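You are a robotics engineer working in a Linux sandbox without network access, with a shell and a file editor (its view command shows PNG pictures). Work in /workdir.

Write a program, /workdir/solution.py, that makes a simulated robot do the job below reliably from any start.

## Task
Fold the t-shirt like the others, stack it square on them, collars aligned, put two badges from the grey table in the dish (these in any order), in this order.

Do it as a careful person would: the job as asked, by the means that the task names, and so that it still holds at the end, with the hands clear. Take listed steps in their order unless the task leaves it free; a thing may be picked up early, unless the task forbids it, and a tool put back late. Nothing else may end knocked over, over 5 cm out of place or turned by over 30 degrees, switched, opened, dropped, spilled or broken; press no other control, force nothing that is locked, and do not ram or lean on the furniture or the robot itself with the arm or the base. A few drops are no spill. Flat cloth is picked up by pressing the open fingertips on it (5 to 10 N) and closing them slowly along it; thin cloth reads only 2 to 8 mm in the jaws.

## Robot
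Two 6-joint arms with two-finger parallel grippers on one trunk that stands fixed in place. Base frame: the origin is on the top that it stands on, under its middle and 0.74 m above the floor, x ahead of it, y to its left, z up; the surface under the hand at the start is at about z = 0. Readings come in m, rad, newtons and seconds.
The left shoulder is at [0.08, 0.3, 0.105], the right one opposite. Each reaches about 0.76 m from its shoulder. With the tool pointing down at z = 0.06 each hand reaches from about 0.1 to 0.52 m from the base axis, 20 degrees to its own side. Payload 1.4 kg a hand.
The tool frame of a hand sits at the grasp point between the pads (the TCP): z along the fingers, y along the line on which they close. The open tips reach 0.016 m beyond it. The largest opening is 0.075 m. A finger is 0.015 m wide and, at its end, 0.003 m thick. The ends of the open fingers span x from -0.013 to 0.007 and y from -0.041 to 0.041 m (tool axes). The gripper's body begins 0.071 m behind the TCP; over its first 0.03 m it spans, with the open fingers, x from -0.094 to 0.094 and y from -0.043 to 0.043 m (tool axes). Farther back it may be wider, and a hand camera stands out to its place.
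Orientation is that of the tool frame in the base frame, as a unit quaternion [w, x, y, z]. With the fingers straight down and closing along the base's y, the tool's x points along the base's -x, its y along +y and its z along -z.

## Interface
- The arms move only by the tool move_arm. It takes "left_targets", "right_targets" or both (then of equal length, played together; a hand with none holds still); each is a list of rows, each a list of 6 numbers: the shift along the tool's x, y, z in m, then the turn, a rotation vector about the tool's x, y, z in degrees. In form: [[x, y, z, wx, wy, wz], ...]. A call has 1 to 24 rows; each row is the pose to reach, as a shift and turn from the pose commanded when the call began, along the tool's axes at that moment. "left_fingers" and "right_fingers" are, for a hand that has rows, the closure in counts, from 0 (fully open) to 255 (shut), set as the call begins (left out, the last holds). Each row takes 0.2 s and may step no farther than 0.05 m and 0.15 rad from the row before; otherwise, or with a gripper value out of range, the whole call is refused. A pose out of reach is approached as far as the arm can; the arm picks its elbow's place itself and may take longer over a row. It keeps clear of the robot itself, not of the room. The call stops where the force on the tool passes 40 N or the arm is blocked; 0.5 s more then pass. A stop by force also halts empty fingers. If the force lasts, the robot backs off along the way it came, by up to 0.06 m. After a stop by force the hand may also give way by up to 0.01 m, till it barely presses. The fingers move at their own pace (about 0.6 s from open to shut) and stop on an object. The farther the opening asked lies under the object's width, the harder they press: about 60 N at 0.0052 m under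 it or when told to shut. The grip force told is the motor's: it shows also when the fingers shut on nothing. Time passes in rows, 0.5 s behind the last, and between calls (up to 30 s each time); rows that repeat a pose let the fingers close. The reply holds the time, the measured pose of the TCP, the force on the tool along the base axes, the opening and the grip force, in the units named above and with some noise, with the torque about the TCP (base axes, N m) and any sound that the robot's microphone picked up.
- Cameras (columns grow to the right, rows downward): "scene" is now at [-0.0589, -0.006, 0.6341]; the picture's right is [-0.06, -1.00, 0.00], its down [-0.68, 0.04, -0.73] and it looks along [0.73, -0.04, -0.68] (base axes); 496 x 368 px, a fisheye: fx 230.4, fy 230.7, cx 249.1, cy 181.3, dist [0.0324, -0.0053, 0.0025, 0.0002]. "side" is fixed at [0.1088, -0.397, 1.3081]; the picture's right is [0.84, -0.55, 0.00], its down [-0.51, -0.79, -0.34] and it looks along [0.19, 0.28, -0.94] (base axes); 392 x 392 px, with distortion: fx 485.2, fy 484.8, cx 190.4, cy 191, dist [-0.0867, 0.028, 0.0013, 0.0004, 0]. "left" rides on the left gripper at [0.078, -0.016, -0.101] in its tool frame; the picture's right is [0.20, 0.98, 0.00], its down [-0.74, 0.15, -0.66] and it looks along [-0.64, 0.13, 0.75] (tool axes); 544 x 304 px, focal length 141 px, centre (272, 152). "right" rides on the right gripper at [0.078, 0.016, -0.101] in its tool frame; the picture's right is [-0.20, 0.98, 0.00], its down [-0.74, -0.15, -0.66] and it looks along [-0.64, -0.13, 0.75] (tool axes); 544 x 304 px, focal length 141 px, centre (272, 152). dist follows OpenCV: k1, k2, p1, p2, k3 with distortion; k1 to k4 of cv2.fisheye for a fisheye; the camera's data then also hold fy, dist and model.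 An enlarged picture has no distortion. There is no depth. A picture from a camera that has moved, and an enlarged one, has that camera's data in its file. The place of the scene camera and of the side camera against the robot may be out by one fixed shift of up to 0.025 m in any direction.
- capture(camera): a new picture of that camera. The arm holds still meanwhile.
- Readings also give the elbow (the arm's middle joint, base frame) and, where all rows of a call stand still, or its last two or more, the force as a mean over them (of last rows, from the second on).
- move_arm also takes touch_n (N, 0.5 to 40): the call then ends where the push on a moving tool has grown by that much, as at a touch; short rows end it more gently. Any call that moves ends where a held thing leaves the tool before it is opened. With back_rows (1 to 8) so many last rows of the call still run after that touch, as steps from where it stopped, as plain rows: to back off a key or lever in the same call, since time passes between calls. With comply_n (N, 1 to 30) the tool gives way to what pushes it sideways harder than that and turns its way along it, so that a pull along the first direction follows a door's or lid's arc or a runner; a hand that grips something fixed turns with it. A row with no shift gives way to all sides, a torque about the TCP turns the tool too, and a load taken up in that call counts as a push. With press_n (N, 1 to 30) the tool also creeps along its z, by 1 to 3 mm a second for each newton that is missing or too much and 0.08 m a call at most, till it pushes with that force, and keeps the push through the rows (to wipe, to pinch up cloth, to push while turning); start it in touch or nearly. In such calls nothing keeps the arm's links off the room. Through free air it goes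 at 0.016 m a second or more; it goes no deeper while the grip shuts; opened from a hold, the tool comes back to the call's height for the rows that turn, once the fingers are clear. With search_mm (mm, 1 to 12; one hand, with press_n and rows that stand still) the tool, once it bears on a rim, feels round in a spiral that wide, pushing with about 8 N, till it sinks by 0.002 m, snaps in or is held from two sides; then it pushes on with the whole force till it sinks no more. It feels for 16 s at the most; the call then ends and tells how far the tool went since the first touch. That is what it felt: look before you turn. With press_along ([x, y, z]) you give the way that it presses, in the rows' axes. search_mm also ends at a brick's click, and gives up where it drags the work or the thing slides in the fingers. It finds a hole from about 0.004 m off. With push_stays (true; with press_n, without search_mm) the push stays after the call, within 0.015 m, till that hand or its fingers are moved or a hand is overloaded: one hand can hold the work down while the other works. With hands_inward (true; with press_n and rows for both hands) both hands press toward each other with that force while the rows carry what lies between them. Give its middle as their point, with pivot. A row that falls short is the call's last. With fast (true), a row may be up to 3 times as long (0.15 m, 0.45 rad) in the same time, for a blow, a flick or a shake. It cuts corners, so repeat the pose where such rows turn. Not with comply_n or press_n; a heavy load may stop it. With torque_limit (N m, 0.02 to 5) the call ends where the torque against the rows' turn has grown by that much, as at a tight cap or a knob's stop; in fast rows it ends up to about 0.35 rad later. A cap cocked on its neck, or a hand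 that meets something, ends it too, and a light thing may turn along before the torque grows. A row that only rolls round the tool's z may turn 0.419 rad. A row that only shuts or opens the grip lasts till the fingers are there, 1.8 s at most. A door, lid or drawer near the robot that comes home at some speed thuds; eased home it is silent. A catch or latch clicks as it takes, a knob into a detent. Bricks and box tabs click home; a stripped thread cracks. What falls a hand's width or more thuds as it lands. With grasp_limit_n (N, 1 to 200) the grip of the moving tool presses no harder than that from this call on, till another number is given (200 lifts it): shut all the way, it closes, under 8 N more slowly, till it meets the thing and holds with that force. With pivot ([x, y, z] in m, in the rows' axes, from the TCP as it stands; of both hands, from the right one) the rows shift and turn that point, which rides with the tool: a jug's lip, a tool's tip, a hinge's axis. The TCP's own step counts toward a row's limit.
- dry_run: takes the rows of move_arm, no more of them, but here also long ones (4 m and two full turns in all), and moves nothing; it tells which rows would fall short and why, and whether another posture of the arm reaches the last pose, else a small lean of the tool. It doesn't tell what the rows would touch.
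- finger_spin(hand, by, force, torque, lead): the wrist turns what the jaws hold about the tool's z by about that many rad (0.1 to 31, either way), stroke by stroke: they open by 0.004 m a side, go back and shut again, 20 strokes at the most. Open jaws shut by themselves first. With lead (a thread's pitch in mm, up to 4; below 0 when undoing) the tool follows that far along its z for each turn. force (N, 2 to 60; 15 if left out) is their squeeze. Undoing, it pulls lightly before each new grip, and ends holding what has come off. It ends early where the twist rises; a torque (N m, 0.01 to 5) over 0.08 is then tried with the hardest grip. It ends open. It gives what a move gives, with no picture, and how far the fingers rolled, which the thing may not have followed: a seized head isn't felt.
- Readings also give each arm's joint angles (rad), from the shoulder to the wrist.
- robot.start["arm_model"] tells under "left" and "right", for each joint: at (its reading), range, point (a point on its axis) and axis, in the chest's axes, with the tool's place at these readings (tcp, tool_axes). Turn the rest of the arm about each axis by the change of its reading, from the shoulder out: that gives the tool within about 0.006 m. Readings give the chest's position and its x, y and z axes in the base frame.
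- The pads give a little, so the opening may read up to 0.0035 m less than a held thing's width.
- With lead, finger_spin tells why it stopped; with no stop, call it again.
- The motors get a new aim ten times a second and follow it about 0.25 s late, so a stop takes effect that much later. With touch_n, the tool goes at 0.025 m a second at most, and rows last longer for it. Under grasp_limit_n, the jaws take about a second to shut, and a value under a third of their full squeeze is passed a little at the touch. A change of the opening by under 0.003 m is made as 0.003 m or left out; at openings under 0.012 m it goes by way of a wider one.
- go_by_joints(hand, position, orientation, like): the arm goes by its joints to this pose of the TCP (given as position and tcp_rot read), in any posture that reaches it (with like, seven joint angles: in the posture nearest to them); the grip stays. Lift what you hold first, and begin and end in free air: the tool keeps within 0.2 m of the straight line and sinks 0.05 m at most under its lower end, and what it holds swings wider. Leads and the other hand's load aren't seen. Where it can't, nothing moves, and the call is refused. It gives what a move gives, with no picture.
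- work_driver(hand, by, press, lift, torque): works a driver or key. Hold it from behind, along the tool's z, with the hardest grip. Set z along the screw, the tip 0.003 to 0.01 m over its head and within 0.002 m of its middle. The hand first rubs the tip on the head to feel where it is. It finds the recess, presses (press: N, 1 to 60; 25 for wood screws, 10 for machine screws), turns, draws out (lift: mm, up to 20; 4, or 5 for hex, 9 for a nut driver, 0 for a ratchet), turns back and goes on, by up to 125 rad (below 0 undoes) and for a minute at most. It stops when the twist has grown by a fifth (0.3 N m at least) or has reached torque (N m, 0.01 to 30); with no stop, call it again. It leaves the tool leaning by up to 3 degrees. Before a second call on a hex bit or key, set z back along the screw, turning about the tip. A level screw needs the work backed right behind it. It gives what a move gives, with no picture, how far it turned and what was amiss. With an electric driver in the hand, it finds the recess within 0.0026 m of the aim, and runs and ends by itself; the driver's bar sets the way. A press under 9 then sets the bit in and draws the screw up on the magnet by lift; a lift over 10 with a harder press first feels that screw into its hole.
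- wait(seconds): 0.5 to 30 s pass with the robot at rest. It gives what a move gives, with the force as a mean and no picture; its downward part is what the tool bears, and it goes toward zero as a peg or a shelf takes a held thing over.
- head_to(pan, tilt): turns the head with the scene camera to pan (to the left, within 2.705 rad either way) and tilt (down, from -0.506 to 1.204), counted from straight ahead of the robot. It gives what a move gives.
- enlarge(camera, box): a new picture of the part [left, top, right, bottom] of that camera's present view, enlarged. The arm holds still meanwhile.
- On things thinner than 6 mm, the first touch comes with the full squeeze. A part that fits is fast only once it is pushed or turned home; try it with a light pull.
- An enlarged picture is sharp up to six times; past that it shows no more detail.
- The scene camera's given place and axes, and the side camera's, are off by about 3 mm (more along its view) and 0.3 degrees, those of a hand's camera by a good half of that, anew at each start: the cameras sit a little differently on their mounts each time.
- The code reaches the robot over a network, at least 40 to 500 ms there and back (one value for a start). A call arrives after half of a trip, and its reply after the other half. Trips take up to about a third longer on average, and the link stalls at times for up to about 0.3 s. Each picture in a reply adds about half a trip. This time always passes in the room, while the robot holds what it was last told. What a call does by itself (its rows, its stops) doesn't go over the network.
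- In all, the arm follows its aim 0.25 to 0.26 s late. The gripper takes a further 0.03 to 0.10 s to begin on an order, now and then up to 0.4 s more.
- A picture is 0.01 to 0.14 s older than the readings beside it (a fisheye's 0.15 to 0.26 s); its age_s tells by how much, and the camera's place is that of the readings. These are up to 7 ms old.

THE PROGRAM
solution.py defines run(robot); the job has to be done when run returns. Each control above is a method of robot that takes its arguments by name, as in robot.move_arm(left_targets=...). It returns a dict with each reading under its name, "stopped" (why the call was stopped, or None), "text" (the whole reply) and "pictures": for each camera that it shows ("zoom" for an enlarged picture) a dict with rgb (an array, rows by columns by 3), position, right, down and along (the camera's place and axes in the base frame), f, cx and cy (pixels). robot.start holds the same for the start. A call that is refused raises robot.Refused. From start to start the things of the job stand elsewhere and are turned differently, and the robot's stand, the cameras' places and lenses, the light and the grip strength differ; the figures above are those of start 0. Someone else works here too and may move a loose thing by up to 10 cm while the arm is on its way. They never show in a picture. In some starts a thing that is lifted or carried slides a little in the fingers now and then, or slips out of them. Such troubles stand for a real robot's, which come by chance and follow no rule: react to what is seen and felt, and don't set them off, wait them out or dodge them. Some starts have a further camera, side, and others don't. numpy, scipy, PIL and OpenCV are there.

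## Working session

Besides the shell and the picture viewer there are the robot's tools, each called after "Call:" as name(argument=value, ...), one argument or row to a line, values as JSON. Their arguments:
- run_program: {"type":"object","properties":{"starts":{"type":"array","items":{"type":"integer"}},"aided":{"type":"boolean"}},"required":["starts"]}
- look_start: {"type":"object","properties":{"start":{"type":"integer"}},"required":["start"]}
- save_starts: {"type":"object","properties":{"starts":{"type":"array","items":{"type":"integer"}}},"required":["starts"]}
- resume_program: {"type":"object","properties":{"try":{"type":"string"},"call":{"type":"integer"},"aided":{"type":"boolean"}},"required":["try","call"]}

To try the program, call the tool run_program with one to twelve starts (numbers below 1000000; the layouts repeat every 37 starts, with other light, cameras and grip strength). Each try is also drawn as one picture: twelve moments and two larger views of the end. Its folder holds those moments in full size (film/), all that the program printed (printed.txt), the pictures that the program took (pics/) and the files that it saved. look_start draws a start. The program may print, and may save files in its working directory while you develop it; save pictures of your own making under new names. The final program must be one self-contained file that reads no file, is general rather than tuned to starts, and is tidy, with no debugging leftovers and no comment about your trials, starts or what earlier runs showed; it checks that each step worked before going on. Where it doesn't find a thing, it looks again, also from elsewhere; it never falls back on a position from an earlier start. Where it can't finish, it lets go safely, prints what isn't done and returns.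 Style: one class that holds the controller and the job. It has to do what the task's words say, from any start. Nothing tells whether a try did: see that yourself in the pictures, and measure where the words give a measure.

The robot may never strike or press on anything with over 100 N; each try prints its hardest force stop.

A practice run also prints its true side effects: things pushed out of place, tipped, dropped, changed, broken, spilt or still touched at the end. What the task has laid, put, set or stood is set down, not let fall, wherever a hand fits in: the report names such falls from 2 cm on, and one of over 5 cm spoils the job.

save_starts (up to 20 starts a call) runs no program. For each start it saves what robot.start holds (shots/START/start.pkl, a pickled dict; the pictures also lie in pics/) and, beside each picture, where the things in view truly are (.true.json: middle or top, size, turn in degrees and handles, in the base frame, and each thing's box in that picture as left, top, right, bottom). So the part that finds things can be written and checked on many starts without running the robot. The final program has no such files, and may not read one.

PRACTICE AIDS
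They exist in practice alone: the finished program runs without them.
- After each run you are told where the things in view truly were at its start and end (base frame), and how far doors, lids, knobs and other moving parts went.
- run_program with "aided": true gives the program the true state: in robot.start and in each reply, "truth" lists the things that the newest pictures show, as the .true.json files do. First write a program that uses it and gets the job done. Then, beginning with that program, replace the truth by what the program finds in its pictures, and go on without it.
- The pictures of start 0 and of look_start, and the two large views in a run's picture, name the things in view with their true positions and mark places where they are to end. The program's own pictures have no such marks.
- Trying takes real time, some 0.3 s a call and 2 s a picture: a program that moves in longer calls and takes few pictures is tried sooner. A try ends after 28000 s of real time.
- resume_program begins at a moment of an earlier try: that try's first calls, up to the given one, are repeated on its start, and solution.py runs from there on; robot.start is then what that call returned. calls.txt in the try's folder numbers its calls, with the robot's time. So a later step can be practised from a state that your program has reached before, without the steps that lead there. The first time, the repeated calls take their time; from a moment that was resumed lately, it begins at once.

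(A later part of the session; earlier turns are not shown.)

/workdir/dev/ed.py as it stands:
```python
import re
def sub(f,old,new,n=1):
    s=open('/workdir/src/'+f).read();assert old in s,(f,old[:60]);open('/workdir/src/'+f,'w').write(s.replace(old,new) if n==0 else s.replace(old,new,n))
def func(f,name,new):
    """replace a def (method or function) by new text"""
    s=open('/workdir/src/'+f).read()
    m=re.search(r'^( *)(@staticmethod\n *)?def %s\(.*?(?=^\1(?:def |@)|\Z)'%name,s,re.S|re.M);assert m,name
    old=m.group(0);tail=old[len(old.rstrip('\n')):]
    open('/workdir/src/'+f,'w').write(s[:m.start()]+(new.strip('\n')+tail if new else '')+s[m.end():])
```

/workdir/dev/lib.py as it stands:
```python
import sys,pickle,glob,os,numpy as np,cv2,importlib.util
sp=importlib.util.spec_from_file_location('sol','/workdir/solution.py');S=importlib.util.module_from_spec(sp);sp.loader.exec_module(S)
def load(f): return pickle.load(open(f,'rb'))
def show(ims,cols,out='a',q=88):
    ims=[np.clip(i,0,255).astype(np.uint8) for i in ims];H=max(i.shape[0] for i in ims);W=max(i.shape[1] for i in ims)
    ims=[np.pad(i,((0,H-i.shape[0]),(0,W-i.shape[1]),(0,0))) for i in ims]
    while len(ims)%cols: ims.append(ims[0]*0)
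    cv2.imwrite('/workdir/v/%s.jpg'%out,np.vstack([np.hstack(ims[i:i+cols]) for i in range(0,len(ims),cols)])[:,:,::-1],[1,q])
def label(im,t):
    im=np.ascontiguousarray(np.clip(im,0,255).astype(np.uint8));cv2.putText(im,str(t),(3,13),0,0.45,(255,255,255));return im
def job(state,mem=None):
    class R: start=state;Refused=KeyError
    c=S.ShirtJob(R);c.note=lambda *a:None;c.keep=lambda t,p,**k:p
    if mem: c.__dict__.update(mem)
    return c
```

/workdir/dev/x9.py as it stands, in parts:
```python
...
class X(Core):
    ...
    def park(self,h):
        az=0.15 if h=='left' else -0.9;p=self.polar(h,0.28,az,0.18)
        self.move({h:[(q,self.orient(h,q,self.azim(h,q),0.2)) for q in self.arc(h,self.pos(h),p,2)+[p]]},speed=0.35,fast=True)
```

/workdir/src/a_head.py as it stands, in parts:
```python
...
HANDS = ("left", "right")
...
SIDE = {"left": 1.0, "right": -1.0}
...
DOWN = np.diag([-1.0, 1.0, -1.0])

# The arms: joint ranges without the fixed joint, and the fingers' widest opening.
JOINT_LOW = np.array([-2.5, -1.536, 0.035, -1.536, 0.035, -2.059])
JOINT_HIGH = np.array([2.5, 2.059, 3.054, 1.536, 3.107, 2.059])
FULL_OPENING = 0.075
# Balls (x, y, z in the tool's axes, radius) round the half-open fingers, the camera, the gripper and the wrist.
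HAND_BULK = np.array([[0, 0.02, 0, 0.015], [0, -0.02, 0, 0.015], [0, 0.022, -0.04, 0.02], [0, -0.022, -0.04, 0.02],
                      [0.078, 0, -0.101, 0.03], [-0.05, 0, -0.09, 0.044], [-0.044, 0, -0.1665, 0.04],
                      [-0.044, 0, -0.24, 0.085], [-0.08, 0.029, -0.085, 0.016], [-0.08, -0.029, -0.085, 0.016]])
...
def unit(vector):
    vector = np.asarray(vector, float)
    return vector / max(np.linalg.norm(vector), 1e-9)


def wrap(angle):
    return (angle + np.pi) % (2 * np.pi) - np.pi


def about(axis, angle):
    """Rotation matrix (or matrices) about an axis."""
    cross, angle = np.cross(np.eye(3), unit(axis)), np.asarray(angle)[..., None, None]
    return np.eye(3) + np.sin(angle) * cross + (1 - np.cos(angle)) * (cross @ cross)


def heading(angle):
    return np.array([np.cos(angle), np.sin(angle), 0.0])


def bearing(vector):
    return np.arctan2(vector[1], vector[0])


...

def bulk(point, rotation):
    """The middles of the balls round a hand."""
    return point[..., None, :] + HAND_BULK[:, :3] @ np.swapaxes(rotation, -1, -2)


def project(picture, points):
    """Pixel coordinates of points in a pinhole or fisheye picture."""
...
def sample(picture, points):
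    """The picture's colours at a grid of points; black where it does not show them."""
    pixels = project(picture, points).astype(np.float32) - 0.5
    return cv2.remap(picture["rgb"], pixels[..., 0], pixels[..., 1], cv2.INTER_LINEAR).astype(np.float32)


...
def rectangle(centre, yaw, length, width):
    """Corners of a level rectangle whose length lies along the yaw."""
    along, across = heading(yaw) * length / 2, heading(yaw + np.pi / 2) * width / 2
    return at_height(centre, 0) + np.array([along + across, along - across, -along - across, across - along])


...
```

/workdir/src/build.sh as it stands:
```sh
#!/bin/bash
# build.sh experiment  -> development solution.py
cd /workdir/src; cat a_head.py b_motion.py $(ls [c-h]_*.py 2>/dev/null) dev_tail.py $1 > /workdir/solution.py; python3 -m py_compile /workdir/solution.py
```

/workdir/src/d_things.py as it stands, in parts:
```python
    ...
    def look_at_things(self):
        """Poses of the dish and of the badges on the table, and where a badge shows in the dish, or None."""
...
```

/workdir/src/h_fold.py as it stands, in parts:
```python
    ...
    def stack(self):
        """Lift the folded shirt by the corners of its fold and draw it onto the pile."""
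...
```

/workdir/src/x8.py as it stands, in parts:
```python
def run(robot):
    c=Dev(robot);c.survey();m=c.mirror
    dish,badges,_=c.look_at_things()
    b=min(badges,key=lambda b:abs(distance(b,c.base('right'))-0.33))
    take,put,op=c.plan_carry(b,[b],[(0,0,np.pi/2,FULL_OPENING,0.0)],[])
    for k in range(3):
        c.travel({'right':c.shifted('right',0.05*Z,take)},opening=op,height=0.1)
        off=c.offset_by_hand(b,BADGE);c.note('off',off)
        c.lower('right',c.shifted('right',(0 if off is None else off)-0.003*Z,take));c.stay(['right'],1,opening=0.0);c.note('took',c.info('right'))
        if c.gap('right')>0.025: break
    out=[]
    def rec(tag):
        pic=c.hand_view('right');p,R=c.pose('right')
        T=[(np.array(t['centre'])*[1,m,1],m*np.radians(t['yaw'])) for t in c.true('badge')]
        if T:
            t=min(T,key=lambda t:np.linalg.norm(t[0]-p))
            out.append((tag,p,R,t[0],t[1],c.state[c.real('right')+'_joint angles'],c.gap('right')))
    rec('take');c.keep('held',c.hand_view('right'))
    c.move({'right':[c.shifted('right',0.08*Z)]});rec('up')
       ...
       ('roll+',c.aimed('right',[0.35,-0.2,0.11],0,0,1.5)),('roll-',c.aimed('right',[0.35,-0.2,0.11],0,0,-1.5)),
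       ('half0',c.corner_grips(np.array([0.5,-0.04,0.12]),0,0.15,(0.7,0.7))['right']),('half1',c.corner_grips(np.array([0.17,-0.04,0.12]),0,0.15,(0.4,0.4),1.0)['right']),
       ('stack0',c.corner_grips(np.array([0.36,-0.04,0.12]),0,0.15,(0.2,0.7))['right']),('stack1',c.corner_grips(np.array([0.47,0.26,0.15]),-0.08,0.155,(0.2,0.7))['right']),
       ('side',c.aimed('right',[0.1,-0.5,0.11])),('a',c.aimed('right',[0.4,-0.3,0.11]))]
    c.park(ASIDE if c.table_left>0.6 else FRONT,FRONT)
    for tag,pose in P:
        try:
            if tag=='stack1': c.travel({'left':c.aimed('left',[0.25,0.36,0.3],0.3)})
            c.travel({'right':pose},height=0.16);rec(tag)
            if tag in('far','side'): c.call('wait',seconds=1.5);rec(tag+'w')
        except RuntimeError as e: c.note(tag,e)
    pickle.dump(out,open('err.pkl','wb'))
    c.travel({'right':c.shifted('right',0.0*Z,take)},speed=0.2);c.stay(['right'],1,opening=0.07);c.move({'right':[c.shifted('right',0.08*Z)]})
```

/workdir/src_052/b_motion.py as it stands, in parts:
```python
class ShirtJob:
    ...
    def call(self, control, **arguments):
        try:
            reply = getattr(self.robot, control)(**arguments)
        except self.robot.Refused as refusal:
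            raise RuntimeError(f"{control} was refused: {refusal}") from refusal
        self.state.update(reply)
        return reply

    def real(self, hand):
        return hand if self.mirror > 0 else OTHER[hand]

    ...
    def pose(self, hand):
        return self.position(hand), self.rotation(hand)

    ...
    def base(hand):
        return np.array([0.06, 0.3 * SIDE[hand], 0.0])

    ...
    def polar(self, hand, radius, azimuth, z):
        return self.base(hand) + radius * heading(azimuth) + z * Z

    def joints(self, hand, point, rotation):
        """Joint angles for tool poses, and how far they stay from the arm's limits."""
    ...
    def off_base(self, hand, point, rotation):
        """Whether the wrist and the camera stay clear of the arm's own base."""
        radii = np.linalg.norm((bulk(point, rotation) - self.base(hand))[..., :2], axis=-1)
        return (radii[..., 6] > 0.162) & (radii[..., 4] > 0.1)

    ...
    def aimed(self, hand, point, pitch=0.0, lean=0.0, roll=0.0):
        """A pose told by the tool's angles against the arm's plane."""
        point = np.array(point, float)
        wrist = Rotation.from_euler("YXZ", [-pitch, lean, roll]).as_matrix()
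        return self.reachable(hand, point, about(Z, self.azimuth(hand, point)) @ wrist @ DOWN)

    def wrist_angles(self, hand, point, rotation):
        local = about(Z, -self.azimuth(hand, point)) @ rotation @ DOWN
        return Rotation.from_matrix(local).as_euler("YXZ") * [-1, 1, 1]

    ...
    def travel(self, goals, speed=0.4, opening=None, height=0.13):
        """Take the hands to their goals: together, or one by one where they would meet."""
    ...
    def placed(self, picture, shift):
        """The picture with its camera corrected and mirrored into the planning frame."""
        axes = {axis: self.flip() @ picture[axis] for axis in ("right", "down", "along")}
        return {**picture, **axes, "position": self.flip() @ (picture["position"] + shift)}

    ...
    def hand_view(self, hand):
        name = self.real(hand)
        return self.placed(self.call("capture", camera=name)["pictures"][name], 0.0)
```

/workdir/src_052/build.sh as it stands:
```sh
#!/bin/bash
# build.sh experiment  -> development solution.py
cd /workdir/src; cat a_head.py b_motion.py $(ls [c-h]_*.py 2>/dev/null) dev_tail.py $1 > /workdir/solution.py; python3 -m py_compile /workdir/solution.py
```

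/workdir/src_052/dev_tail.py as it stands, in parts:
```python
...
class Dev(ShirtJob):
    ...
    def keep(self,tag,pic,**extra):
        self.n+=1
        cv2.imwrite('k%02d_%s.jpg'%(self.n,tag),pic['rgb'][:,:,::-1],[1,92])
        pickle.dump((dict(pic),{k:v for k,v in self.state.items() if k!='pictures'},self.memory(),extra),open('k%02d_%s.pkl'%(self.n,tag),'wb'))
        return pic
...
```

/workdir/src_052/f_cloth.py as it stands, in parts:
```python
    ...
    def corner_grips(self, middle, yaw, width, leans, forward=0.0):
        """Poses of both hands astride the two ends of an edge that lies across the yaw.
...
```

```bash
cd /workdir/dev; cut -c1-200 ../runs/058_start12/log.txt; cat > t4.py <<'E'
from lib import *
for d in sorted(glob.glob('../runs/058_start*/err.pkl')):
    o=load(d);print(d,[l[18:90].strip() for l in open(d.replace('err.pkl','log.txt')) if 'off' in l or 'took' in l])
    pic,state,mem,ex=load(glob.glob(d.replace('err.pkl','k*_held.pkl'))[0]);c=job(state,mem);p,R=c.pose('right')
    # badge in hand frame from picture
    g=np.stack(np.meshgrid(np.arange(-.06,.06,.001),np.arange(-.04,.04,.001),indexing='ij'),-1)
    pts=p+g[...,:1]*R[:,0]+g[...,1:]*R[:,1]+(p[2]-0.016)*R[:,2]
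    rgb=S.sample(pic,pts);red=(rgb[...,0]>1.4*rgb[...,1])&(np.abs(g[...,1])<0.02)
    xs=g[red][:,0];inh=np.array([np.percentile(xs,99)-0.027,0,p[2]-0.008]);print(' in hand',inh.round(3),np.percentile(xs,[1,99]).round(3))
    for tag,p,R,t,yaw,J,gap in o:
        e=t-(p+R@inh);dy=S.wrap(2*(yaw-S.bearing(R[:,0])))/2
        print('  %-7s'%tag,p.round(2),'err',(e*1000).round().astype(int),'tool',(R.T@e*1000).round().astype(int),'dyaw %d'%np.degrees(dy),gap)
E
python3 t4.py
```

```text
[   11|   12| 12] survey [-0.005, 0.006, -0.016] 0.596 0.486 -0.708 [0.312, 0.255, 0.302] 1.0
[   16|   16| 14] pile seen [0.313, 0.256, 0.264] 0.95 [(0.307, 0.254, 0.24), (0.304, 0.249, 0.3), (0.309, 0.256, 0.28)]
[   16|   19| 17] things [0.078, -0.558, 0.975] [[0.443, -0.647, 0.314]] 0.0 [('d', 0.079, -0.559, 0.015, 0.93), ('b', 0.528, -0.241, 0.008, 0.24), ('b', 0.442, -0.646, 0.008, 0.3)]
[   20|   23| 20] things [0.078, -0.558, 0.899] [[0.443, -0.647, 0.314]] 0.0 [('d', 0.079, -0.559, 0.015, 0.93), ('b', 0.528, -0.241, 0.008, 0.24), ('b', 0.442, -0.646, 0.008, 0.3)]
[   23|   28| 24] things [0.078, -0.558, 0.899] [[0.443, -0.647, 0.314]] 0.0 [('b', 0.528, -0.241, 0.008, 0.24), ('b', 0.442, -0.646, 0.008, 0.3)]
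[   29|   34| 28] things [0.078, -0.558, 0.899] [[0.443, -0.647, 0.314]] 0.0 [('d', 0.079, -0.559, 0.015, 0.93), ('b', 0.528, -0.241, 0.008, 0.24), ('b', 0.442, -0.646, 0.008, 0.3)]
../runs/058_start10/err.pkl ['off [0.004, 0.0, 0.0]', 'took r p[0.406, -0.241, 0.021] f[-3.8, -1.2, 0.9] gap0.0331']
 in hand [0.008 0.    0.013] [-0.02   0.035]
  take    [ 0.41 -0.24  0.02] err [-2 -2  0] tool [3 0 0] dyaw -6 0.0331
  up      [ 0.41 -0.24  0.1 ] err [-1 -1 -1] tool [2 0 1] dyaw -6 0.0331
  a       [ 0.4  -0.3   0.11] err [1 0 0] tool [-1  0  0] dyaw -5 0.0331
  far     [ 0.54 -0.2   0.11] err [-2 -1 -5] tool [4 0 4] dyaw -6 0.0331
  farw    [ 0.54 -0.2   0.11] err [-1 -1 -4] tool [ 2 -1  3] dyaw -6 0.0331
  near    [ 0.17 -0.16  0.11] err [ 0 -7 -2] tool [ 1 -7  1] dyaw -5 0.0331
  roll+   [ 0.35 -0.2   0.11] err [-6 -7 -2] tool [5 8 2] dyaw -6 0.0331
  roll-   [ 0.35 -0.2   0.11] err [ 3 -6 -1] tool [-7  1  1] dyaw -5 0.0331
  half0   [ 0.5  -0.12  0.12] err [-5 -7 -2] tool [ 6  5 -3] dyaw -10 0.0331
  half1   [ 0.17 -0.11  0.12] err [  6 -11 -11] tool [15  6  6] dyaw 0 0.0331
  stack0  [ 0.36 -0.12  0.12] err [-5 -7 -2] tool [ 7  5 -2] dyaw -9 0.0331
  stack1  [0.47 0.19 0.15] err [ -3  -9 -14] tool [16  4  0] dyaw -11 0.0331
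  side    [ 0.1  -0.5   0.11] err [15  6 -3] tool [ 2 16  3] dyaw -5 0.0331
  sidew   [ 0.1  -0.5   0.11] err [15  5 -3] tool [ 2 16  3] dyaw -5 0.0331
  a       [ 0.4  -0.3   0.11] err [0 2 1] tool [ 0  2 -1] dyaw -5 0.0331
../runs/058_start13/err.pkl ['off [-0.001, 0.003, 0.0]', 'took r p[0.488, -0.141, 0.022] f[-5.3, -1.9, -0.8] gap0.0329']
 in hand [-0.001  0.     0.014] [-0.01   0.026]
  take    [ 0.49 -0.14  0.02] err [1 0 3] tool [-1  1 -3] dyaw -1 0.0329
  up      [ 0.49 -0.14  0.1 ] err [0 2 3] tool [ 0  2 -3] dyaw -1 0.0329
  a       [ 0.4  -0.3   0.11] err [-1 -1  3] tool [ 1 -1 -3] dyaw -1 0.0329
  far     [ 0.54 -0.2   0.11] err [-2  2  2] tool [ 1  2 -3] dyaw -1 0.0329
  farw    [ 0.54 -0.2   0.11] err [-2  2  3] tool [ 1  2 -3] dyaw -1 0.0329
  near    [ 0.17 -0.16  0.11] err [1 0 1] tool [-1  0 -1] dyaw 0 0.0329
  roll+   [ 0.35 -0.2   0.11] err [ 0 -1  4] tool [ 1  0 -4] dyaw -2 0.0329
  roll-   [ 0.35 -0.2   0.11] err [ 0 -1  2] tool [-1  0 -2] dyaw -1 0.0329
  half0   [ 0.5  -0.12  0.12] err [-3 -2 -1] tool [ 2  3 -1] dyaw -1 0.0329
  half1   [ 0.17 -0.11  0.12] err [-6  1  3] tool [-3  1 -6] dyaw -8 0.0329
  stack0  [ 0.36 -0.12  0.12] err [-1 -4 -1] tool [ 4  1 -2] dyaw -1 0.0329
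  stack1  [0.46 0.19 0.15] err [-5  0 -2] tool [1 5 1] dyaw -5 0.0329
  side    [ 0.1  -0.5   0.11] err [-5  0  0] tool [ 1 -5  0] dyaw -1 0.0329
  sidew   [ 0.1  -0.5   0.11] err [-5 -1  0] tool [-1 -5  0] dyaw -1 0.0329
  a       [ 0.4  -0.3   0.11] err [-2  1  2] tool [ 2  1 -3] dyaw 0 0.0329
../runs/058_start27/err.pkl ['off [0.027, -0.004, 0.0]', 'took r p[0.482, -0.354, 0.025] f[4.0, -0.6, 0.1] gap0.0328']
 in hand [0.011 0.    0.017] [-0.018  0.038]
  take    [ 0.48 -0.35  0.02] err [ 0  5 -1] tool [-1  5  1] dyaw 2 0.0328
  up      [ 0.49 -0.36  0.08] err [ 0  5 -5] tool [0 5 5] dyaw 2 0.0328
  a       [ 0.38 -0.3   0.11] err [ 2 -2  1] tool [-2 -2 -1] dyaw 2 0.0328
  far     [ 0.54 -0.2   0.11] err [-20  -8 -42] tool [33 -4 34] dyaw 3 0.0328
  farw    [ 0.55 -0.2   0.11] err [ -7  -6 -13] tool [12 -4 10] dyaw 3 0.0328
  near    [ 0.16 -0.16  0.13] err [33 -2 21] tool [-35  -3 -19] dyaw 2 0.0328
  roll+   [ 0.35 -0.2   0.11] err [ 2 -8 -4] tool [8 0 4] dyaw 2 0.0328
  roll-   [ 0.35 -0.2   0.11] err [-4 -8 -6] tool [-6 -7  6] dyaw 4 0.0328
  half0   [ 0.5  -0.12  0.12] err [ -3  -3 -13] tool [11  3  8] dyaw -2 0.0328
  half1   [ 0.17 -0.12  0.12] err [26 -6 23] tool [  9 -33   7] dyaw 6 0.0328
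  stack0  [ 0.36 -0.11  0.12] err [ 14  -2 -12] tool [ 10 -14   8] dyaw 5 0.0328
  stack1  [0.46 0.19 0.16] err [ -6 -24 -71] tool [71 15 21] dyaw -4 0.0328
  side    [ 0.1  -0.5   0.12] err [14 27 -2] tool [24 19  2] dyaw 3 0.0328
  sidew   [ 0.1  -0.5   0.12] err [14 26 -1] tool [23 19  1] dyaw 3 0.0328
  a       [ 0.4  -0.3   0.11] err [ 0 -1  0] tool [ 0 -1  0] dyaw 2 0.0328
../runs/058_start4/err.pkl ['off [0.003, -0.001, 0.0]', 'took r p[0.482, -0.276, 0.021] f[1.3, 0.0, 2.2] gap0.0332']
 in hand [0.    0.    0.013] [-0.025  0.027]
  take    [ 0.48 -0.28  0.02] err [-6  4  0] tool [-4  6  0] dyaw -5 0.0332
  up      [ 0.48 -0.27  0.1 ] err [-5  2 -1] tool [-2  5  0] dyaw -5 0.0332
  a       [ 0.4  -0.3   0.11] err [3 0 0] tool [-3  0  0] dyaw -5 0.0332
  far     [ 0.54 -0.2   0.11] err [ 7  8 17] tool [-13   6 -14] dyaw -5 0.033
  farw    [ 0.54 -0.2   0.11] err [-3  5  4] tool [ 1  6 -4] dyaw -5 0.033
  near    [ 0.17 -0.16  0.1 ] err [-5  9  3] tool [ 4 10 -3] dyaw -5 0.033
  roll+   [ 0.35 -0.2   0.12] err [-9  4  0] tool [-6  8  0] dyaw -5 0.033
  roll-   [ 0.35 -0.2   0.11] err [ 4 -1  2] tool [-3  3 -2] dyaw -5 0.033
  half0   [ 0.5  -0.12  0.12] err [-8  1  6] tool [-5  8 -4] dyaw -4 0.033
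  half1   [ 0.17 -0.11  0.12] err [-22   7  -5] tool [-13  16 -11] dyaw -2 0.033
  stack0  [ 0.36 -0.12  0.12] err [-7  3  7] tool [-6  7 -4] dyaw -5 0.033
  stack1  [0.46 0.19 0.16] err [-16   6  24] tool [-24  12 -12] dyaw -4 0.033
  side    [ 0.1  -0.5   0.11] err [ -5 -23  -1] tool [-22  -9   1] dyaw -5 0.033
  sidew   [ 0.1  -0.5   0.11] err [ -5 -23  -1] tool [-22  -9   1] dyaw -5 0.033
  a       [ 0.4  -0.3   0.11] err [ 1  2 -1] tool [-1  2  1] dyaw -5 0.033
../runs/058_start9/err.pkl ['off [0.003, 0.017, 0.0]', 'took r p[0.16, -0.663, 0.021] f[-0.5, -0.5, -0.2] gap0.0333']
 in hand [0.004 0.    0.013] [-0.024  0.031]
  take    [ 0.16 -0.66  0.02] err [-10 -11   2] tool [-13   8  -2] dyaw -3 0.0333
  up      [ 0.16 -0.66  0.1 ] err [-11 -12   1] tool [-14   9  -1] dyaw -3 0.0333
  a       [ 0.4  -0.3   0.11] err [2 0 2] tool [-2  0 -2] dyaw -4 0.0333
  far     [ 0.54 -0.2   0.11] err [-1  2  4] tool [-1  2 -4] dyaw -4 0.0333
  farw    [ 0.54 -0.2   0.11] err [0 2 5] tool [-2  2 -5] dyaw -4 0.0333
  near    [ 0.17 -0.16  0.11] err [0 5 5] tool [-1  6 -4] dyaw -3 0.0333
  roll+   [ 0.35 -0.2   0.11] err [-4  4  5] tool [-4  3 -5] dyaw -3 0.0333
  roll-   [ 0.35 -0.2   0.11] err [2 0 4] tool [-1  2 -4] dyaw -3 0.0333
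  half0   [ 0.5  -0.12  0.12] err [-4  0  4] tool [-3  4 -3] dyaw -3 0.0333
  half1   [ 0.17 -0.11  0.12] err [-15   5   3] tool [-10   6 -11] dyaw -1 0.0333
  stack0  [ 0.36 -0.12  0.12] err [-3 -2  7] tool [-3  3 -6] dyaw -2 0.0329
  stack1  [0.46 0.18 0.15] err [-7  2  8] tool [-8  6 -4] dyaw -3 0.0329
  side    [ 0.1  -0.5   0.11] err [ -7 -10   1] tool [-9 -9 -1] dyaw -3 0.0329
  sidew   [ 0.1  -0.5   0.11] err [ -7 -11   1] tool [-9 -9 -1] dyaw -3 0.0329
  a       [ 0.4  -0.3   0.11] err [1 1 4] tool [-1  1 -4] dyaw -2 0.0329
```

```bash
cd /workdir/dev; ls ../shots | head -3; python3 - <<'E'
import pickle,glob,numpy as np
s=pickle.load(open(sorted(glob.glob('../shots/*/start.pkl'))[0],'rb'))
print(s['arm_model']['right']);print(s['right_joint angles'],s['right_position'])
E
cat > t5.py <<'E'
from lib import *
from scipy import optimize
s=pickle.load(open(sorted(glob.glob('../shots/*/start.pkl'))[0],'rb'));M=s['arm_model']['right']
JJ=M['joints'] if isinstance(M,dict) and 'joints' in M else None
def fk(q):
    R=np.eye(3);t=np.zeros(3)
    for j,a in zip(JJ,q):
        r=S.about(j['axis'],a-j['at']);pt=np.array(j['point'])
        t=t+R@(pt-r@pt);R=R@r
    return R@np.array(M['tcp'])+t+[0,0,0.105],R@np.array(M['tool_axes']).T
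if __name__=='__main__':
  for d in sorted(glob.glob('../runs/058_start*/err.pkl')):
    o=[x for x in load(d) if x[0] not in('far','stack1')]
    print(d,'fk check',np.abs([fk(x[5])[0]-x[1] for x in o]).max().round(4),np.abs([fk(x[5])[1]-x[2] for x in o]).max().round(3))
    q0=np.array([j['at'] for j in JJ])
    for name,f,n in (('offset+base',lambda v,q:(q+v[:7],v[7:10]),10),('offset',lambda v,q:(q+v[:7],0),7),('scale',lambda v,q:(q+v[:7]*(q-q0),0),7),('offs+scale',lambda v,q:(q+v[:7]+v[7:14]*(q-q0),0),14)):
        def res(v):
            r=[]
            for tag,p,R,t,yaw,J,gap in o:
                q,sh=f(v,np.array(J));p1,R1=fk(q);p0,R0=fk(np.array(J))
                r+=list(p+p1-p0+sh+R1@v[n:n+3]-t)
            return np.r_[r,0.01*v[:n]]
        F=optimize.least_squares(res,np.zeros(n+3));r=F.fun[:-n]
        print('  %-12s rms %.1f max %.1f'%(name,1000*r.std(),1000*abs(r).max()),F.x.round(3))
E
python3 t5.py
```

```text
0
1
10
{'at': [0.00419, 0.43354, 0.0, 1.27077, 1.42925, 1.56626, 0.00803], 'range': [[-2.58309, 3.01942], [-1.53589, 2.05949], [0.0, 0.0], [0.03491, 3.05433], [-1.53589, 1.53589], [0.03491, 3.10669], [-2.05949, 2.05949]], 'point': [[0.06, -0.3, -0.0409], [0.08, -0.2999, 0.0], [0.08, -0.2999, 0.0], [0.1909, -0.2994, 0.2396], [0.4417, -0.2984, 0.2665], [0.4818, -0.2982, 0.1928], [0.4426, -0.2982, 0.1572]], 'axis': [[0.0, 0.0, 1.0], [-0.0042, 1.0, 0.0], [0.0, 0.0, 0.0], [-0.0042, 1.0, 0.0], [-0.0042, 1.0, 0.0], [-1.0, -0.0042, -0.0081], [0.0081, 0.0046, -1.0]], 'slides': [False, False, False, False, False, False, False], 'tcp': [0.3996, -0.2974, 0.0258], 'tool_axes': [[-1.0, 0.0039, -0.0081], [0.0038, 1.0, 0.0046], [0.0081, 0.0046, -1.0]]}
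[0.003, 0.433, 0.0, 1.271, 1.429, 1.566, 0.009] [0.3995, -0.2974, 0.1308]Traceback (most recent call last):
  File "/workdir/dev/t5.py", line 14, in <module>
    print(d,'fk check',np.abs([fk(x[5])[0]-x[1] for x in o]).max().round(4),np.abs([fk(x[5])[1]-x[2] for x in o]).max().round(3))
                               ~~^^^^^^
  File "/workdir/dev/t5.py", line 7, in fk
    for j,a in zip(JJ,q):
               ~~~^^^^^^
TypeError: 'NoneType' object is not iterable
```

```bash
cd /workdir/dev; python3 - <<'E'
s=open('t5.py').read()
s=s.replace("JJ=M['joints'] if isinstance(M,dict) and 'joints' in M else None","JJ=[dict(at=a,point=p,axis=x) for a,p,x in zip(M['at'],M['point'],M['axis'])]")
open('t5.py','w').write(s)
E
python3 t5.py
```

```text
../runs/058_start10/err.pkl fk check 0.0008 0.002
  offset+base  rms 0.7 max 1.8 [-0.003 -0.006 -0.     0.002  0.043 -0.016  0.     0.01  -0.005 -0.006
  0.006  0.004  0.011]
  offset       rms 3.6 max 10.8 [-0.027 -0.005  0.     0.017 -0.003 -0.022  0.     0.007  0.006  0.013]
  scale        rms 1.6 max 4.4 [-0.042  0.006 -0.     0.006 -0.028 -0.04  -0.047  0.007  0.003  0.014]
  offs+scale   rms 1.4 max 2.9 [-0.004  0.01   0.     0.004  0.012  0.    -0.    -0.042  0.003 -0.
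  0.011  0.005 -0.02  -0.003  0.004  0.004  0.011]
../runs/058_start13/err.pkl fk check 0.0007 0.003
  offset+base  rms 0.6 max 1.5 [ 0.01  -0.007 -0.    -0.002 -0.005  0.037  0.    -0.003  0.001 -0.005
 -0.001  0.001  0.009]
  offset       rms 1.2 max 3.0 [ 0.015 -0.005  0.     0.014 -0.013  0.037 -0.    -0.001  0.001  0.009]
  scale        rms 1.4 max 2.9 [ 0.01  -0.009  0.    -0.005 -0.009 -0.008 -0.015 -0.    -0.     0.012]
  offs+scale   rms 0.7 max 1.6 [ 0.011 -0.016 -0.     0.026 -0.023  0.032  0.     0.009  0.001  0.
 -0.007  0.007 -0.003 -0.011 -0.     0.001  0.01 ]
../runs/058_start27/err.pkl fk check 0.0004 0.002
  offset+base  rms 5.9 max 16.0 [-0.006  0.064 -0.    -0.04   0.131  0.051 -0.     0.023  0.011  0.004
  0.006  0.001  0.018]
  offset       rms 9.9 max 32.8 [-0.002  0.043  0.    -0.102  0.095  0.034 -0.     0.015  0.006  0.031]
  scale        rms 8.3 max 25.3 [-0.079  0.004  0.    -0.029  0.048  0.031 -0.084  0.016 -0.001  0.02 ]
  offs+scale   rms 7.3 max 23.9 [ 0.024  0.096 -0.    -0.083  0.124  0.054 -0.    -0.092 -0.02  -0.
  0.025  0.16   0.063  0.093  0.005  0.001  0.012]
../runs/058_start4/err.pkl fk check 0.0007 0.003
  offset+base  rms 0.8 max 2.0 [ 0.    -0.001  0.    -0.022 -0.035 -0.02   0.    -0.015 -0.007 -0.006
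 -0.003  0.004  0.012]
  offset       rms 5.3 max 16.9 [-0.002  0.012  0.     0.014 -0.012  0.    -0.    -0.008  0.004  0.004]
  scale        rms 3.8 max 13.0 [ 0.035 -0.048 -0.    -0.043 -0.095 -0.043 -0.01  -0.005  0.003  0.013]
  offs+scale   rms 3.1 max 9.5 [-0.028 -0.009  0.     0.051 -0.083 -0.057  0.     0.045 -0.053  0.
 -0.052 -0.077  0.036 -0.161  0.001  0.002  0.004]
../runs/058_start9/err.pkl fk check 0.0006 0.004
  offset+base  rms 0.7 max 2.3 [ 0.002  0.001 -0.    -0.001 -0.034  0.012 -0.    -0.009 -0.    -0.001
  0.002  0.002  0.009]
  offset       rms 3.4 max 8.0 [ 0.006  0.004  0.     0.004 -0.007  0.03  -0.    -0.001  0.004  0.007]
  scale        rms 2.0 max 5.5 [ 0.023 -0.015  0.    -0.013 -0.009 -0.009  0.027  0.002  0.002  0.01 ]
  offs+scale   rms 1.8 max 4.4 [ 0.    -0.011  0.     0.037 -0.05   0.012  0.     0.025 -0.007 -0.
 -0.012  0.031  0.034 -0.045  0.005  0.003  0.004]
```

```bash
cd /workdir/dev; cp -r ../src ../src_058; python3 - <<'E'
from lib import *
ims=[]
for f in ['../runs/057_start25/k21_hover.pkl','../runs/057_start4/k09_hover.pkl']:
    ims.append(load(f)[0]['rgb'])
pic,state,mem,ex=load('../runs/057_start25/k01_survey.pkl')
g=np.stack(np.meshgrid(np.arange(0.16,-0.12,-0.001),np.arange(0.45,-0.45,-0.001),indexing='ij'),-1)
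m=S.sample(pic,np.dstack([g,np.zeros(g.shape[:2])]))
show([np.hstack(ims),m],1)
import pickle
E
ls ../runs/058_start4/pics | head
```

```text
000_left.json
000_left.png
000_right.json
000_right.png
000_scene.json
000_scene.png
000_side.json
000_side.png
004_scene.json
004_scene.png
```

View /workdir/v/a.jpg

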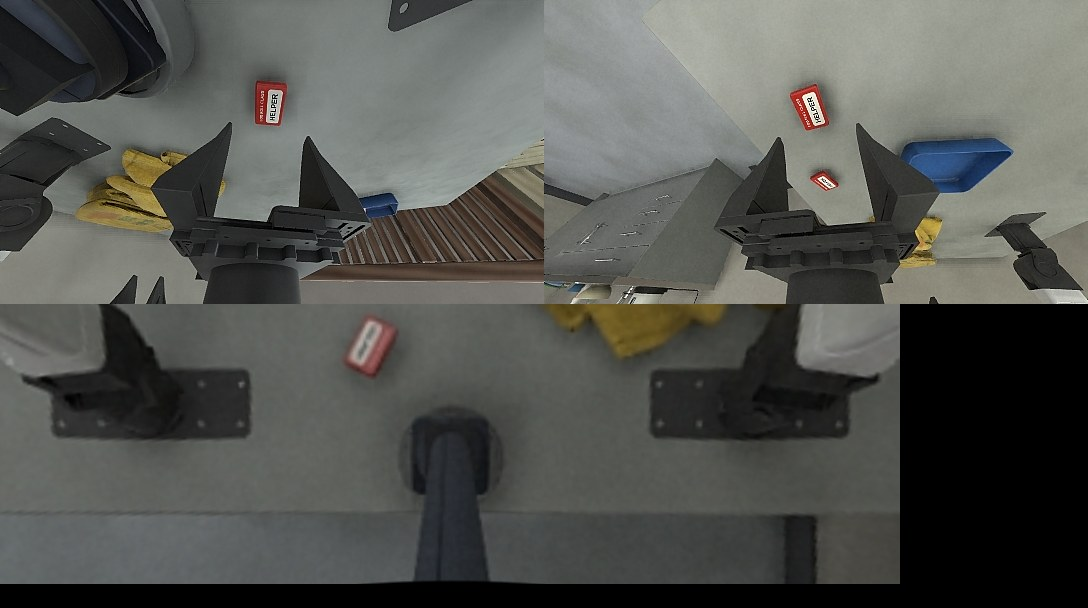

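```bash
cd /workdir/dev; python3 - <<'E'
from ed import *
sub('a_head.py','''def bulk(point, rotation):''','''def arm_angles(point, rotation):
    """Joint angles for tool poses that are told from the arm's base, and how far the elbow is bent."""
    wrist = point - rotation @ WRIST_TO_TCP
    radius = np.hypot(wrist[..., 0], wrist[..., 1])
    azimuth = np.arctan2(wrist[..., 1], wrist[..., 0])
    local = about(Z, -azimuth) @ rotation
    pitch = np.arctan2(local[..., 0, 2], -local[..., 2, 2])
    out = radius - SHOULDER[0] - WRIST_LINK * np.sin(pitch)
    up = wrist[..., 2] - SHOULDER[1] + WRIST_LINK * np.cos(pitch)
    cosine = (out ** 2 + up ** 2 - UPPER_ARM ** 2 - FOREARM ** 2) / (2 * UPPER_ARM * FOREARM)
    bend = np.arccos(np.clip(cosine, -1, 1))
    shoulder = np.arctan2(out, up) - np.arctan2(FOREARM * np.sin(bend), UPPER_ARM + FOREARM * np.cos(bend))
    elbow = bend + ELBOW_STRAIGHT
    axis = local[..., 0, :] * np.cos(pitch)[..., None] + local[..., 2, :] * np.sin(pitch)[..., None]
    angles = np.stack([azimuth, shoulder, elbow, np.pi - pitch - shoulder - elbow,
                       np.pi / 2 + np.arcsin(np.clip(local[..., 1, 2], -1, 1)), np.arctan2(axis[..., 1], -axis[..., 0])], -1)
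    return angles, np.where(cosine < 1, bend, 1 - cosine)


def tool_pose(angles):
    """The tool's pose at these joint angles, told from the arm's base."""
    azimuth, shoulder, elbow, wrist, lean, roll = angles
    links = np.array([shoulder, shoulder + elbow - ELBOW_STRAIGHT, shoulder + elbow + wrist])
    out, up = SHOULDER + np.array([np.sin(links), np.cos(links)]) @ [UPPER_ARM, FOREARM, WRIST_LINK]
    rotation = about(Z, azimuth) @ about(Y, links[2] - np.pi) @ about(X, lean - np.pi / 2) @ about(Z, -roll) @ DOWN
    return out * heading(azimuth) + up * Z + rotation @ WRIST_TO_TCP, rotation


def displaced(point, rotation, offsets):
    """Where a tool pose, told from the arm's base, goes when the joints turn by these offsets."""
    angles = arm_angles(point, rotation)[0]
    before, after = tool_pose(angles), tool_pose(angles + offsets)
    return point + after[0] - before[0], after[1] @ before[1].T @ rotation


def bulk(point, rotation):''')
sub('a_head.py','''FULL_OPENING = 0.075
''','''FULL_OPENING = 0.075
SHOULDER, UPPER_ARM, FOREARM, WRIST_LINK, ELBOW_STRAIGHT = np.array([0.02, 0.105]), 0.264, 0.2523, 0.0738, 0.2403
WRIST_TO_TCP = np.array([0.044, 0.0, 0.1665])
''')
sub('a_head.py','# The arms: joint ranges without the fixed joint, and the fingers\' widest opening.','# The arms: joint ranges without the fixed joint, the fingers\' widest opening, and the links.')
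E
../src/build.sh x8.py; cat > t6.py <<'E'
from lib import *
import t5
from scipy import optimize
s=t5.s;c=job(s);h='right';B=c.base(h)
rng=np.random.default_rng(0)
for k in range(3):
    q=np.array([0,.4,1.3,1.4,1.57,0])+rng.normal(0,.5,6);p,R=t5.fk(np.insert(q,2,0));p2,R2=S.tool_pose(q);print((p-B-p2).round(4),abs(R-R2).max().round(4),(S.arm_angles(p2,R2)[0]-q).round(3))
home=np.array([0.3995,-0.2974,0.1308])-B
def true(p,R,d):
    p1,R1=S.displaced(p-B,R,d);return p1+B-(S.displaced(home,S.DOWN,d)[0]-home),R1
CAM=np.array([0.078,0.016,-0.101]);AX=np.array([[-0.2,0.98,0],[-0.74,-0.15,-0.66],[-0.64,-0.13,0.75]])
G={'own':np.array([0.06,-0.229,0]),'oth':np.array([0.06,0.229,0])}
def pix(p,R,pt):
    v=AX@(R.T@(pt-p)-CAM);return v[:2]/max(v[2],1e-3)*141+[272,152]
def segd(a,b,c0,c1):
    t=np.linspace(0,1,25)[:,None];return np.linalg.norm((a+(b-a)*t)[:,None]-(c0+(c1-c0)*t)[None],axis=-1).min()
def visible(p,R,pt):
    cam=p+R@CAM
    for o in S.rectangle(pt,0,0.09,0.09):
        u,v=pix(p,R,o)
        if not(10<u<534 and 8<v<296) or (150<u<400 and v>112): return False
    if S.unit(cam-pt)[2]<0.55: return False
    q=S.arm_angles(p-B,R)[0];hd=S.heading(q[0]);sh=B+0.02*hd+0.105*S.Z;el=sh+0.264*(np.sin(q[1])*hd+np.cos(q[1])*S.Z)
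    wr=p-R@S.WRIST_TO_TCP
    return segd(cam,pt,B+0.03*S.Z,sh)>0.069 and segd(cam,pt,sh,el)>0.075 and segd(cam,pt,np.zeros(3),np.array([-0.03,0,0.4]))>0.08
def jac(p,R,pt):
    J=[]
    for k in range(6):
        d=np.zeros(6);d[k]=1e-4;p1,R1=true(p,R,d)
        r=[]
        for o in S.rectangle(pt,0,0.04,0.04):
            loc=R1.T@(o-p1)-CAM;ray=R@loc;cam=p+R@CAM;r.append((cam-ray*cam[2]/ray[2]-o)[:2]/1e-4)
        J.append(np.array(r))
    J=np.array(J);m=J.mean(1)
    return np.c_[m/0.002,(J-m[:,None]).reshape(6,-1)/0.0006].T
cands=[]
for k in range(9000):
    r,az,z,pi,le,ro=rng.uniform([0.14,-0.9,0.16,-0.5,-0.6,-1.9],[0.45,1.5,0.34,0.9,0.6,1.9]).round(2)
    p,R=c.aimed(h,c.polar(h,r,az,z),pi,le,ro)
    if c.joints(h,p,R)[1]<0.2 or not c.off_base(h,p,R) or abs(c.wrist_angles(h,p,R)-[pi,le,ro]).max()>0.01: continue
    b=S.bulk(p,R)
    if (b[:,1]+S.HAND_BULK[:,3]).max()>-0.03 or (b[:,1]-S.HAND_BULK[:,3]).min()<-0.43 or (b[:,2]-S.HAND_BULK[:,3]).min()<0.12: continue
    if (np.hypot(b[:,0]+0.02,b[:,1])-S.HAND_BULK[:,3]).min()<0.1: continue
    if visible(p,R,G['own']): cands.append(((r,az,z,pi,le,ro),jac(p,R,G['own'])))
print(len(cands))
W=[c.aimed(h,[0.54,-0.2,0.03],0.2),c.aimed(h,[0.17,-0.16,0.03],0.2,0,-0.8),c.corner_grips(np.array([0.17,-0.04,0.06]),0,0.15,(0.4,0.4),1.0)[h],c.corner_grips(np.array([0.47,0.26,0.1]),-0.08,0.155,(0.2,0.7))[h],c.aimed(h,[0.1,-0.5,0.03]),c.aimed(h,[0.35,-0.2,0.03],0,0,1.5),c.corner_grips(np.array([0.5,-0.04,0.03]),0,0.15,(0.7,0.7))[h]]
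JW=np.array([[(true(p,R,1e-4*np.eye(6)[k])[0]-p)/1e-4 for k in range(6)] for p,R in W])
P0=np.diag(1/np.array([0.01,0.025,0.025,0.05,0.04,0.07])**2)
def cost(I): C=np.linalg.inv(I);return np.sqrt(np.einsum('wki,kl,wli->w',JW,C,JW))
print('prior',(1000*cost(P0)).round(1))
Is=[J.T@J for _,J in cands]
for K in (3,4,5):
    sel=[]
    for it in range(K*4):
        if len(sel)==K: sel.pop(0)
        I=P0+sum(Is[i] for i in sel);sel.append(int(np.argmin([np.sum(cost(I+x)**2) for x in Is])))
    I=P0+sum(Is[i] for i in sel);print(K,(1000*cost(I)).round(1),np.sqrt(np.diag(np.linalg.inv(I))).round(3));print([tuple(map(float,cands[i][0])) for i in sel])
E
python3 t6.py
```

```text
[-0.0046  0.0883  0.0041] 0.5298 [0. 0. 0. 0. 0. 0.]
[-0.0624  0.0812  0.0005] 0.5231 [ 0. -0.  0. -0.  0.  0.]
[ 0.0837  0.0325 -0.0016] 0.4949 [ 0.  0. -0.  0.  0.  0.]
9
prior [ 6.3 12.9 21.7 18.1 20.8  9.8  9.2]
3 [1.4 3.1 4.6 3.1 3.8 2.6 2. ] [0.005 0.008 0.02  0.017 0.006 0.007]
[(0.27, 1.06, 0.24, 0.54, -0.04, 1.9), (0.34, 0.53, 0.18, 0.28, 0.39, -1.63), (0.23, 0.72, 0.23, 0.71, 0.42, -1.74)]
4 [1.3 2.7 4.2 3.  3.5 2.3 1.8] [0.005 0.007 0.018 0.015 0.006 0.007]
[(0.27, 1.06, 0.24, 0.54, -0.04, 1.9), (0.34, 0.53, 0.18, 0.28, 0.39, -1.63), (0.23, 0.66, 0.17, 0.62, 0.36, -1.68), (0.28, 0.85, 0.29, 0.57, -0.01, -1.66)]
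5 [1.2 2.6 3.9 2.7 3.1 2.2 1.7] [0.005 0.006 0.017 0.014 0.006 0.006]
[(0.27, 1.06, 0.24, 0.54, -0.04, 1.9), (0.34, 0.53, 0.18, 0.28, 0.39, -1.63), (0.23, 0.66, 0.17, 0.62, 0.36, -1.68), (0.27, 1.06, 0.24, 0.54, -0.04, 1.9), (0.28, 0.85, 0.29, 0.57, -0.01, -1.66)]
```

```bash
cd /workdir/dev; python3 - <<'E'
s=open('t6.py').read()
s=s.replace("range(9000)","range(40000)").replace("S.rectangle(pt,0,0.09,0.09)","S.rectangle(pt,0,0.08,0.08)").replace("rng.uniform([0.14,-0.9,0.16,-0.5,-0.6,-1.9],[0.45,1.5,0.34,0.9,0.6,1.9]).round(2)","rng.uniform([0.12,-0.3,0.15,-0.6,-0.8,1.0],[0.45,1.5,0.4,1.0,0.8,1.85]).round(2);ro*=rng.choice([-1,1])")
s=s.replace("    p,R=c.aimed(h,c.polar(h,r,az,z),pi,le,ro)\n","    p=c.polar(h,r,az,z);R=S.about(S.Z,az)@S.Rotation.from_euler('YXZ',[-pi,le,ro]).as_matrix()@S.DOWN\n    u,v=pix(p,R,G['own'])\n    if not(30<u<514 and 20<v<280): continue\n")
s=s.replace("[0.01,0.025,0.025,0.05,0.04,0.07]","[0.008,0.02,0.025,0.05,0.04,0.07]")
open('t6.py','w').write(s)
E
time python3 t6.py | tail -8
```

```text
38
prior [ 5.6 12.4 21.4 17.3 20.6  9.7  8.7]
3 [1.1 2.5 4.1 2.7 3.6 2.1 1.6] [0.004 0.006 0.017 0.015 0.006 0.006]
[(0.25, 1.01, 0.23, 0.43, 0.13, 1.59), (0.31, 0.17, 0.19, 0.23, 0.1, -1.68), (0.3, 0.66, 0.17, 0.62, 0.67, -1.82)]
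4 [1.  2.3 3.7 2.5 3.2 2.  1.5] [0.004 0.005 0.017 0.014 0.006 0.005]
[(0.25, 1.11, 0.18, 0.33, 0.28, 1.63), (0.31, 0.17, 0.19, 0.23, 0.1, -1.68), (0.3, 0.66, 0.17, 0.62, 0.67, -1.82), (0.25, 1.01, 0.23, 0.43, 0.13, 1.59)]
5 [0.9 2.1 3.4 2.1 2.8 1.9 1.5] [0.003 0.005 0.016 0.014 0.005 0.004]
[(0.25, 1.11, 0.18, 0.33, 0.28, 1.63), (0.23, 0.4, 0.17, 0.47, 0.13, -1.67), (0.3, 0.66, 0.17, 0.62, 0.67, -1.82), (0.25, 1.01, 0.23, 0.43, 0.13, 1.59), (0.39, 0.4, 0.16, 0.15, -0.01, -1.81)]
real	0m7.991s
user	0m7.683s
sys	0m0.088s
```

```bash
cd /workdir/src; python3 - <<'E'
s=open('x8.py').read()
s=s.replace("    dish,badges,_=c.look_at_things()\n","""    for r,az,z,pi,le,ro in ((0.31,0.17,0.19,0.23,0.1,-1.68),(0.3,0.66,0.17,0.62,0.67,-1.82),(0.28,0.85,0.29,0.57,0.0,-1.66),(0.25,1.05,0.2,0.4,0.2,1.6)):
        c.travel({h:c.aimed(h,c.polar(h,r,-SIDE[h]*az,z),pi,-SIDE[h]*le,-SIDE[h]*ro) for h in HANDS});c.call('wait',seconds=1.0)
        for h in HANDS:
            w=c.hand_view(h);place=np.array([0.06,SIDE[h]*0.229,0])
            raw=c.state['pictures'][c.real(h)]
            px=project(w,rectangle(place,0,0.15,0.15));size=np.array(w['rgb'].shape[1::-1])
            box=np.r_[np.clip(px.min(0),0,size-8),np.clip(px.max(0),8,size)]
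            z_=c.placed(c.call('enlarge',camera=c.real(h),box=[int(e) for e in box])['pictures']['zoom'],0.0)
            c.keep('cal'+h,z_,wide=w)
    c.park()
    c.call('capture',camera='scene')
    badges=[np.array([t['centre'][0],m*t['centre'][1],m*np.radians(t['yaw'])]) for t in c.true('badge')]
""")
s=s.replace("off=c.offset_by_hand","c.call('wait',seconds=1.5);off=c.offset_by_hand")
s=s.replace("c.travel({'right':pose},height=0.16);rec(tag)","c.travel({'right':pose},height=0.16)\n            if tag in('far','stack1'):\n                for i in range(7): rec('T'+tag)\n            c.call('wait',seconds=2.0);rec(tag)")
s=s.replace("            if tag in('far','side'): c.call('wait',seconds=1.5);rec(tag+'w')\n","")
s=s.replace("c.gap('right')))\n","(c.state['time_s'],pic.get('age_s'))))\n")
open('x9.py','w').write(s)
E
./build.sh x9.py
```

```text
(no output)
```

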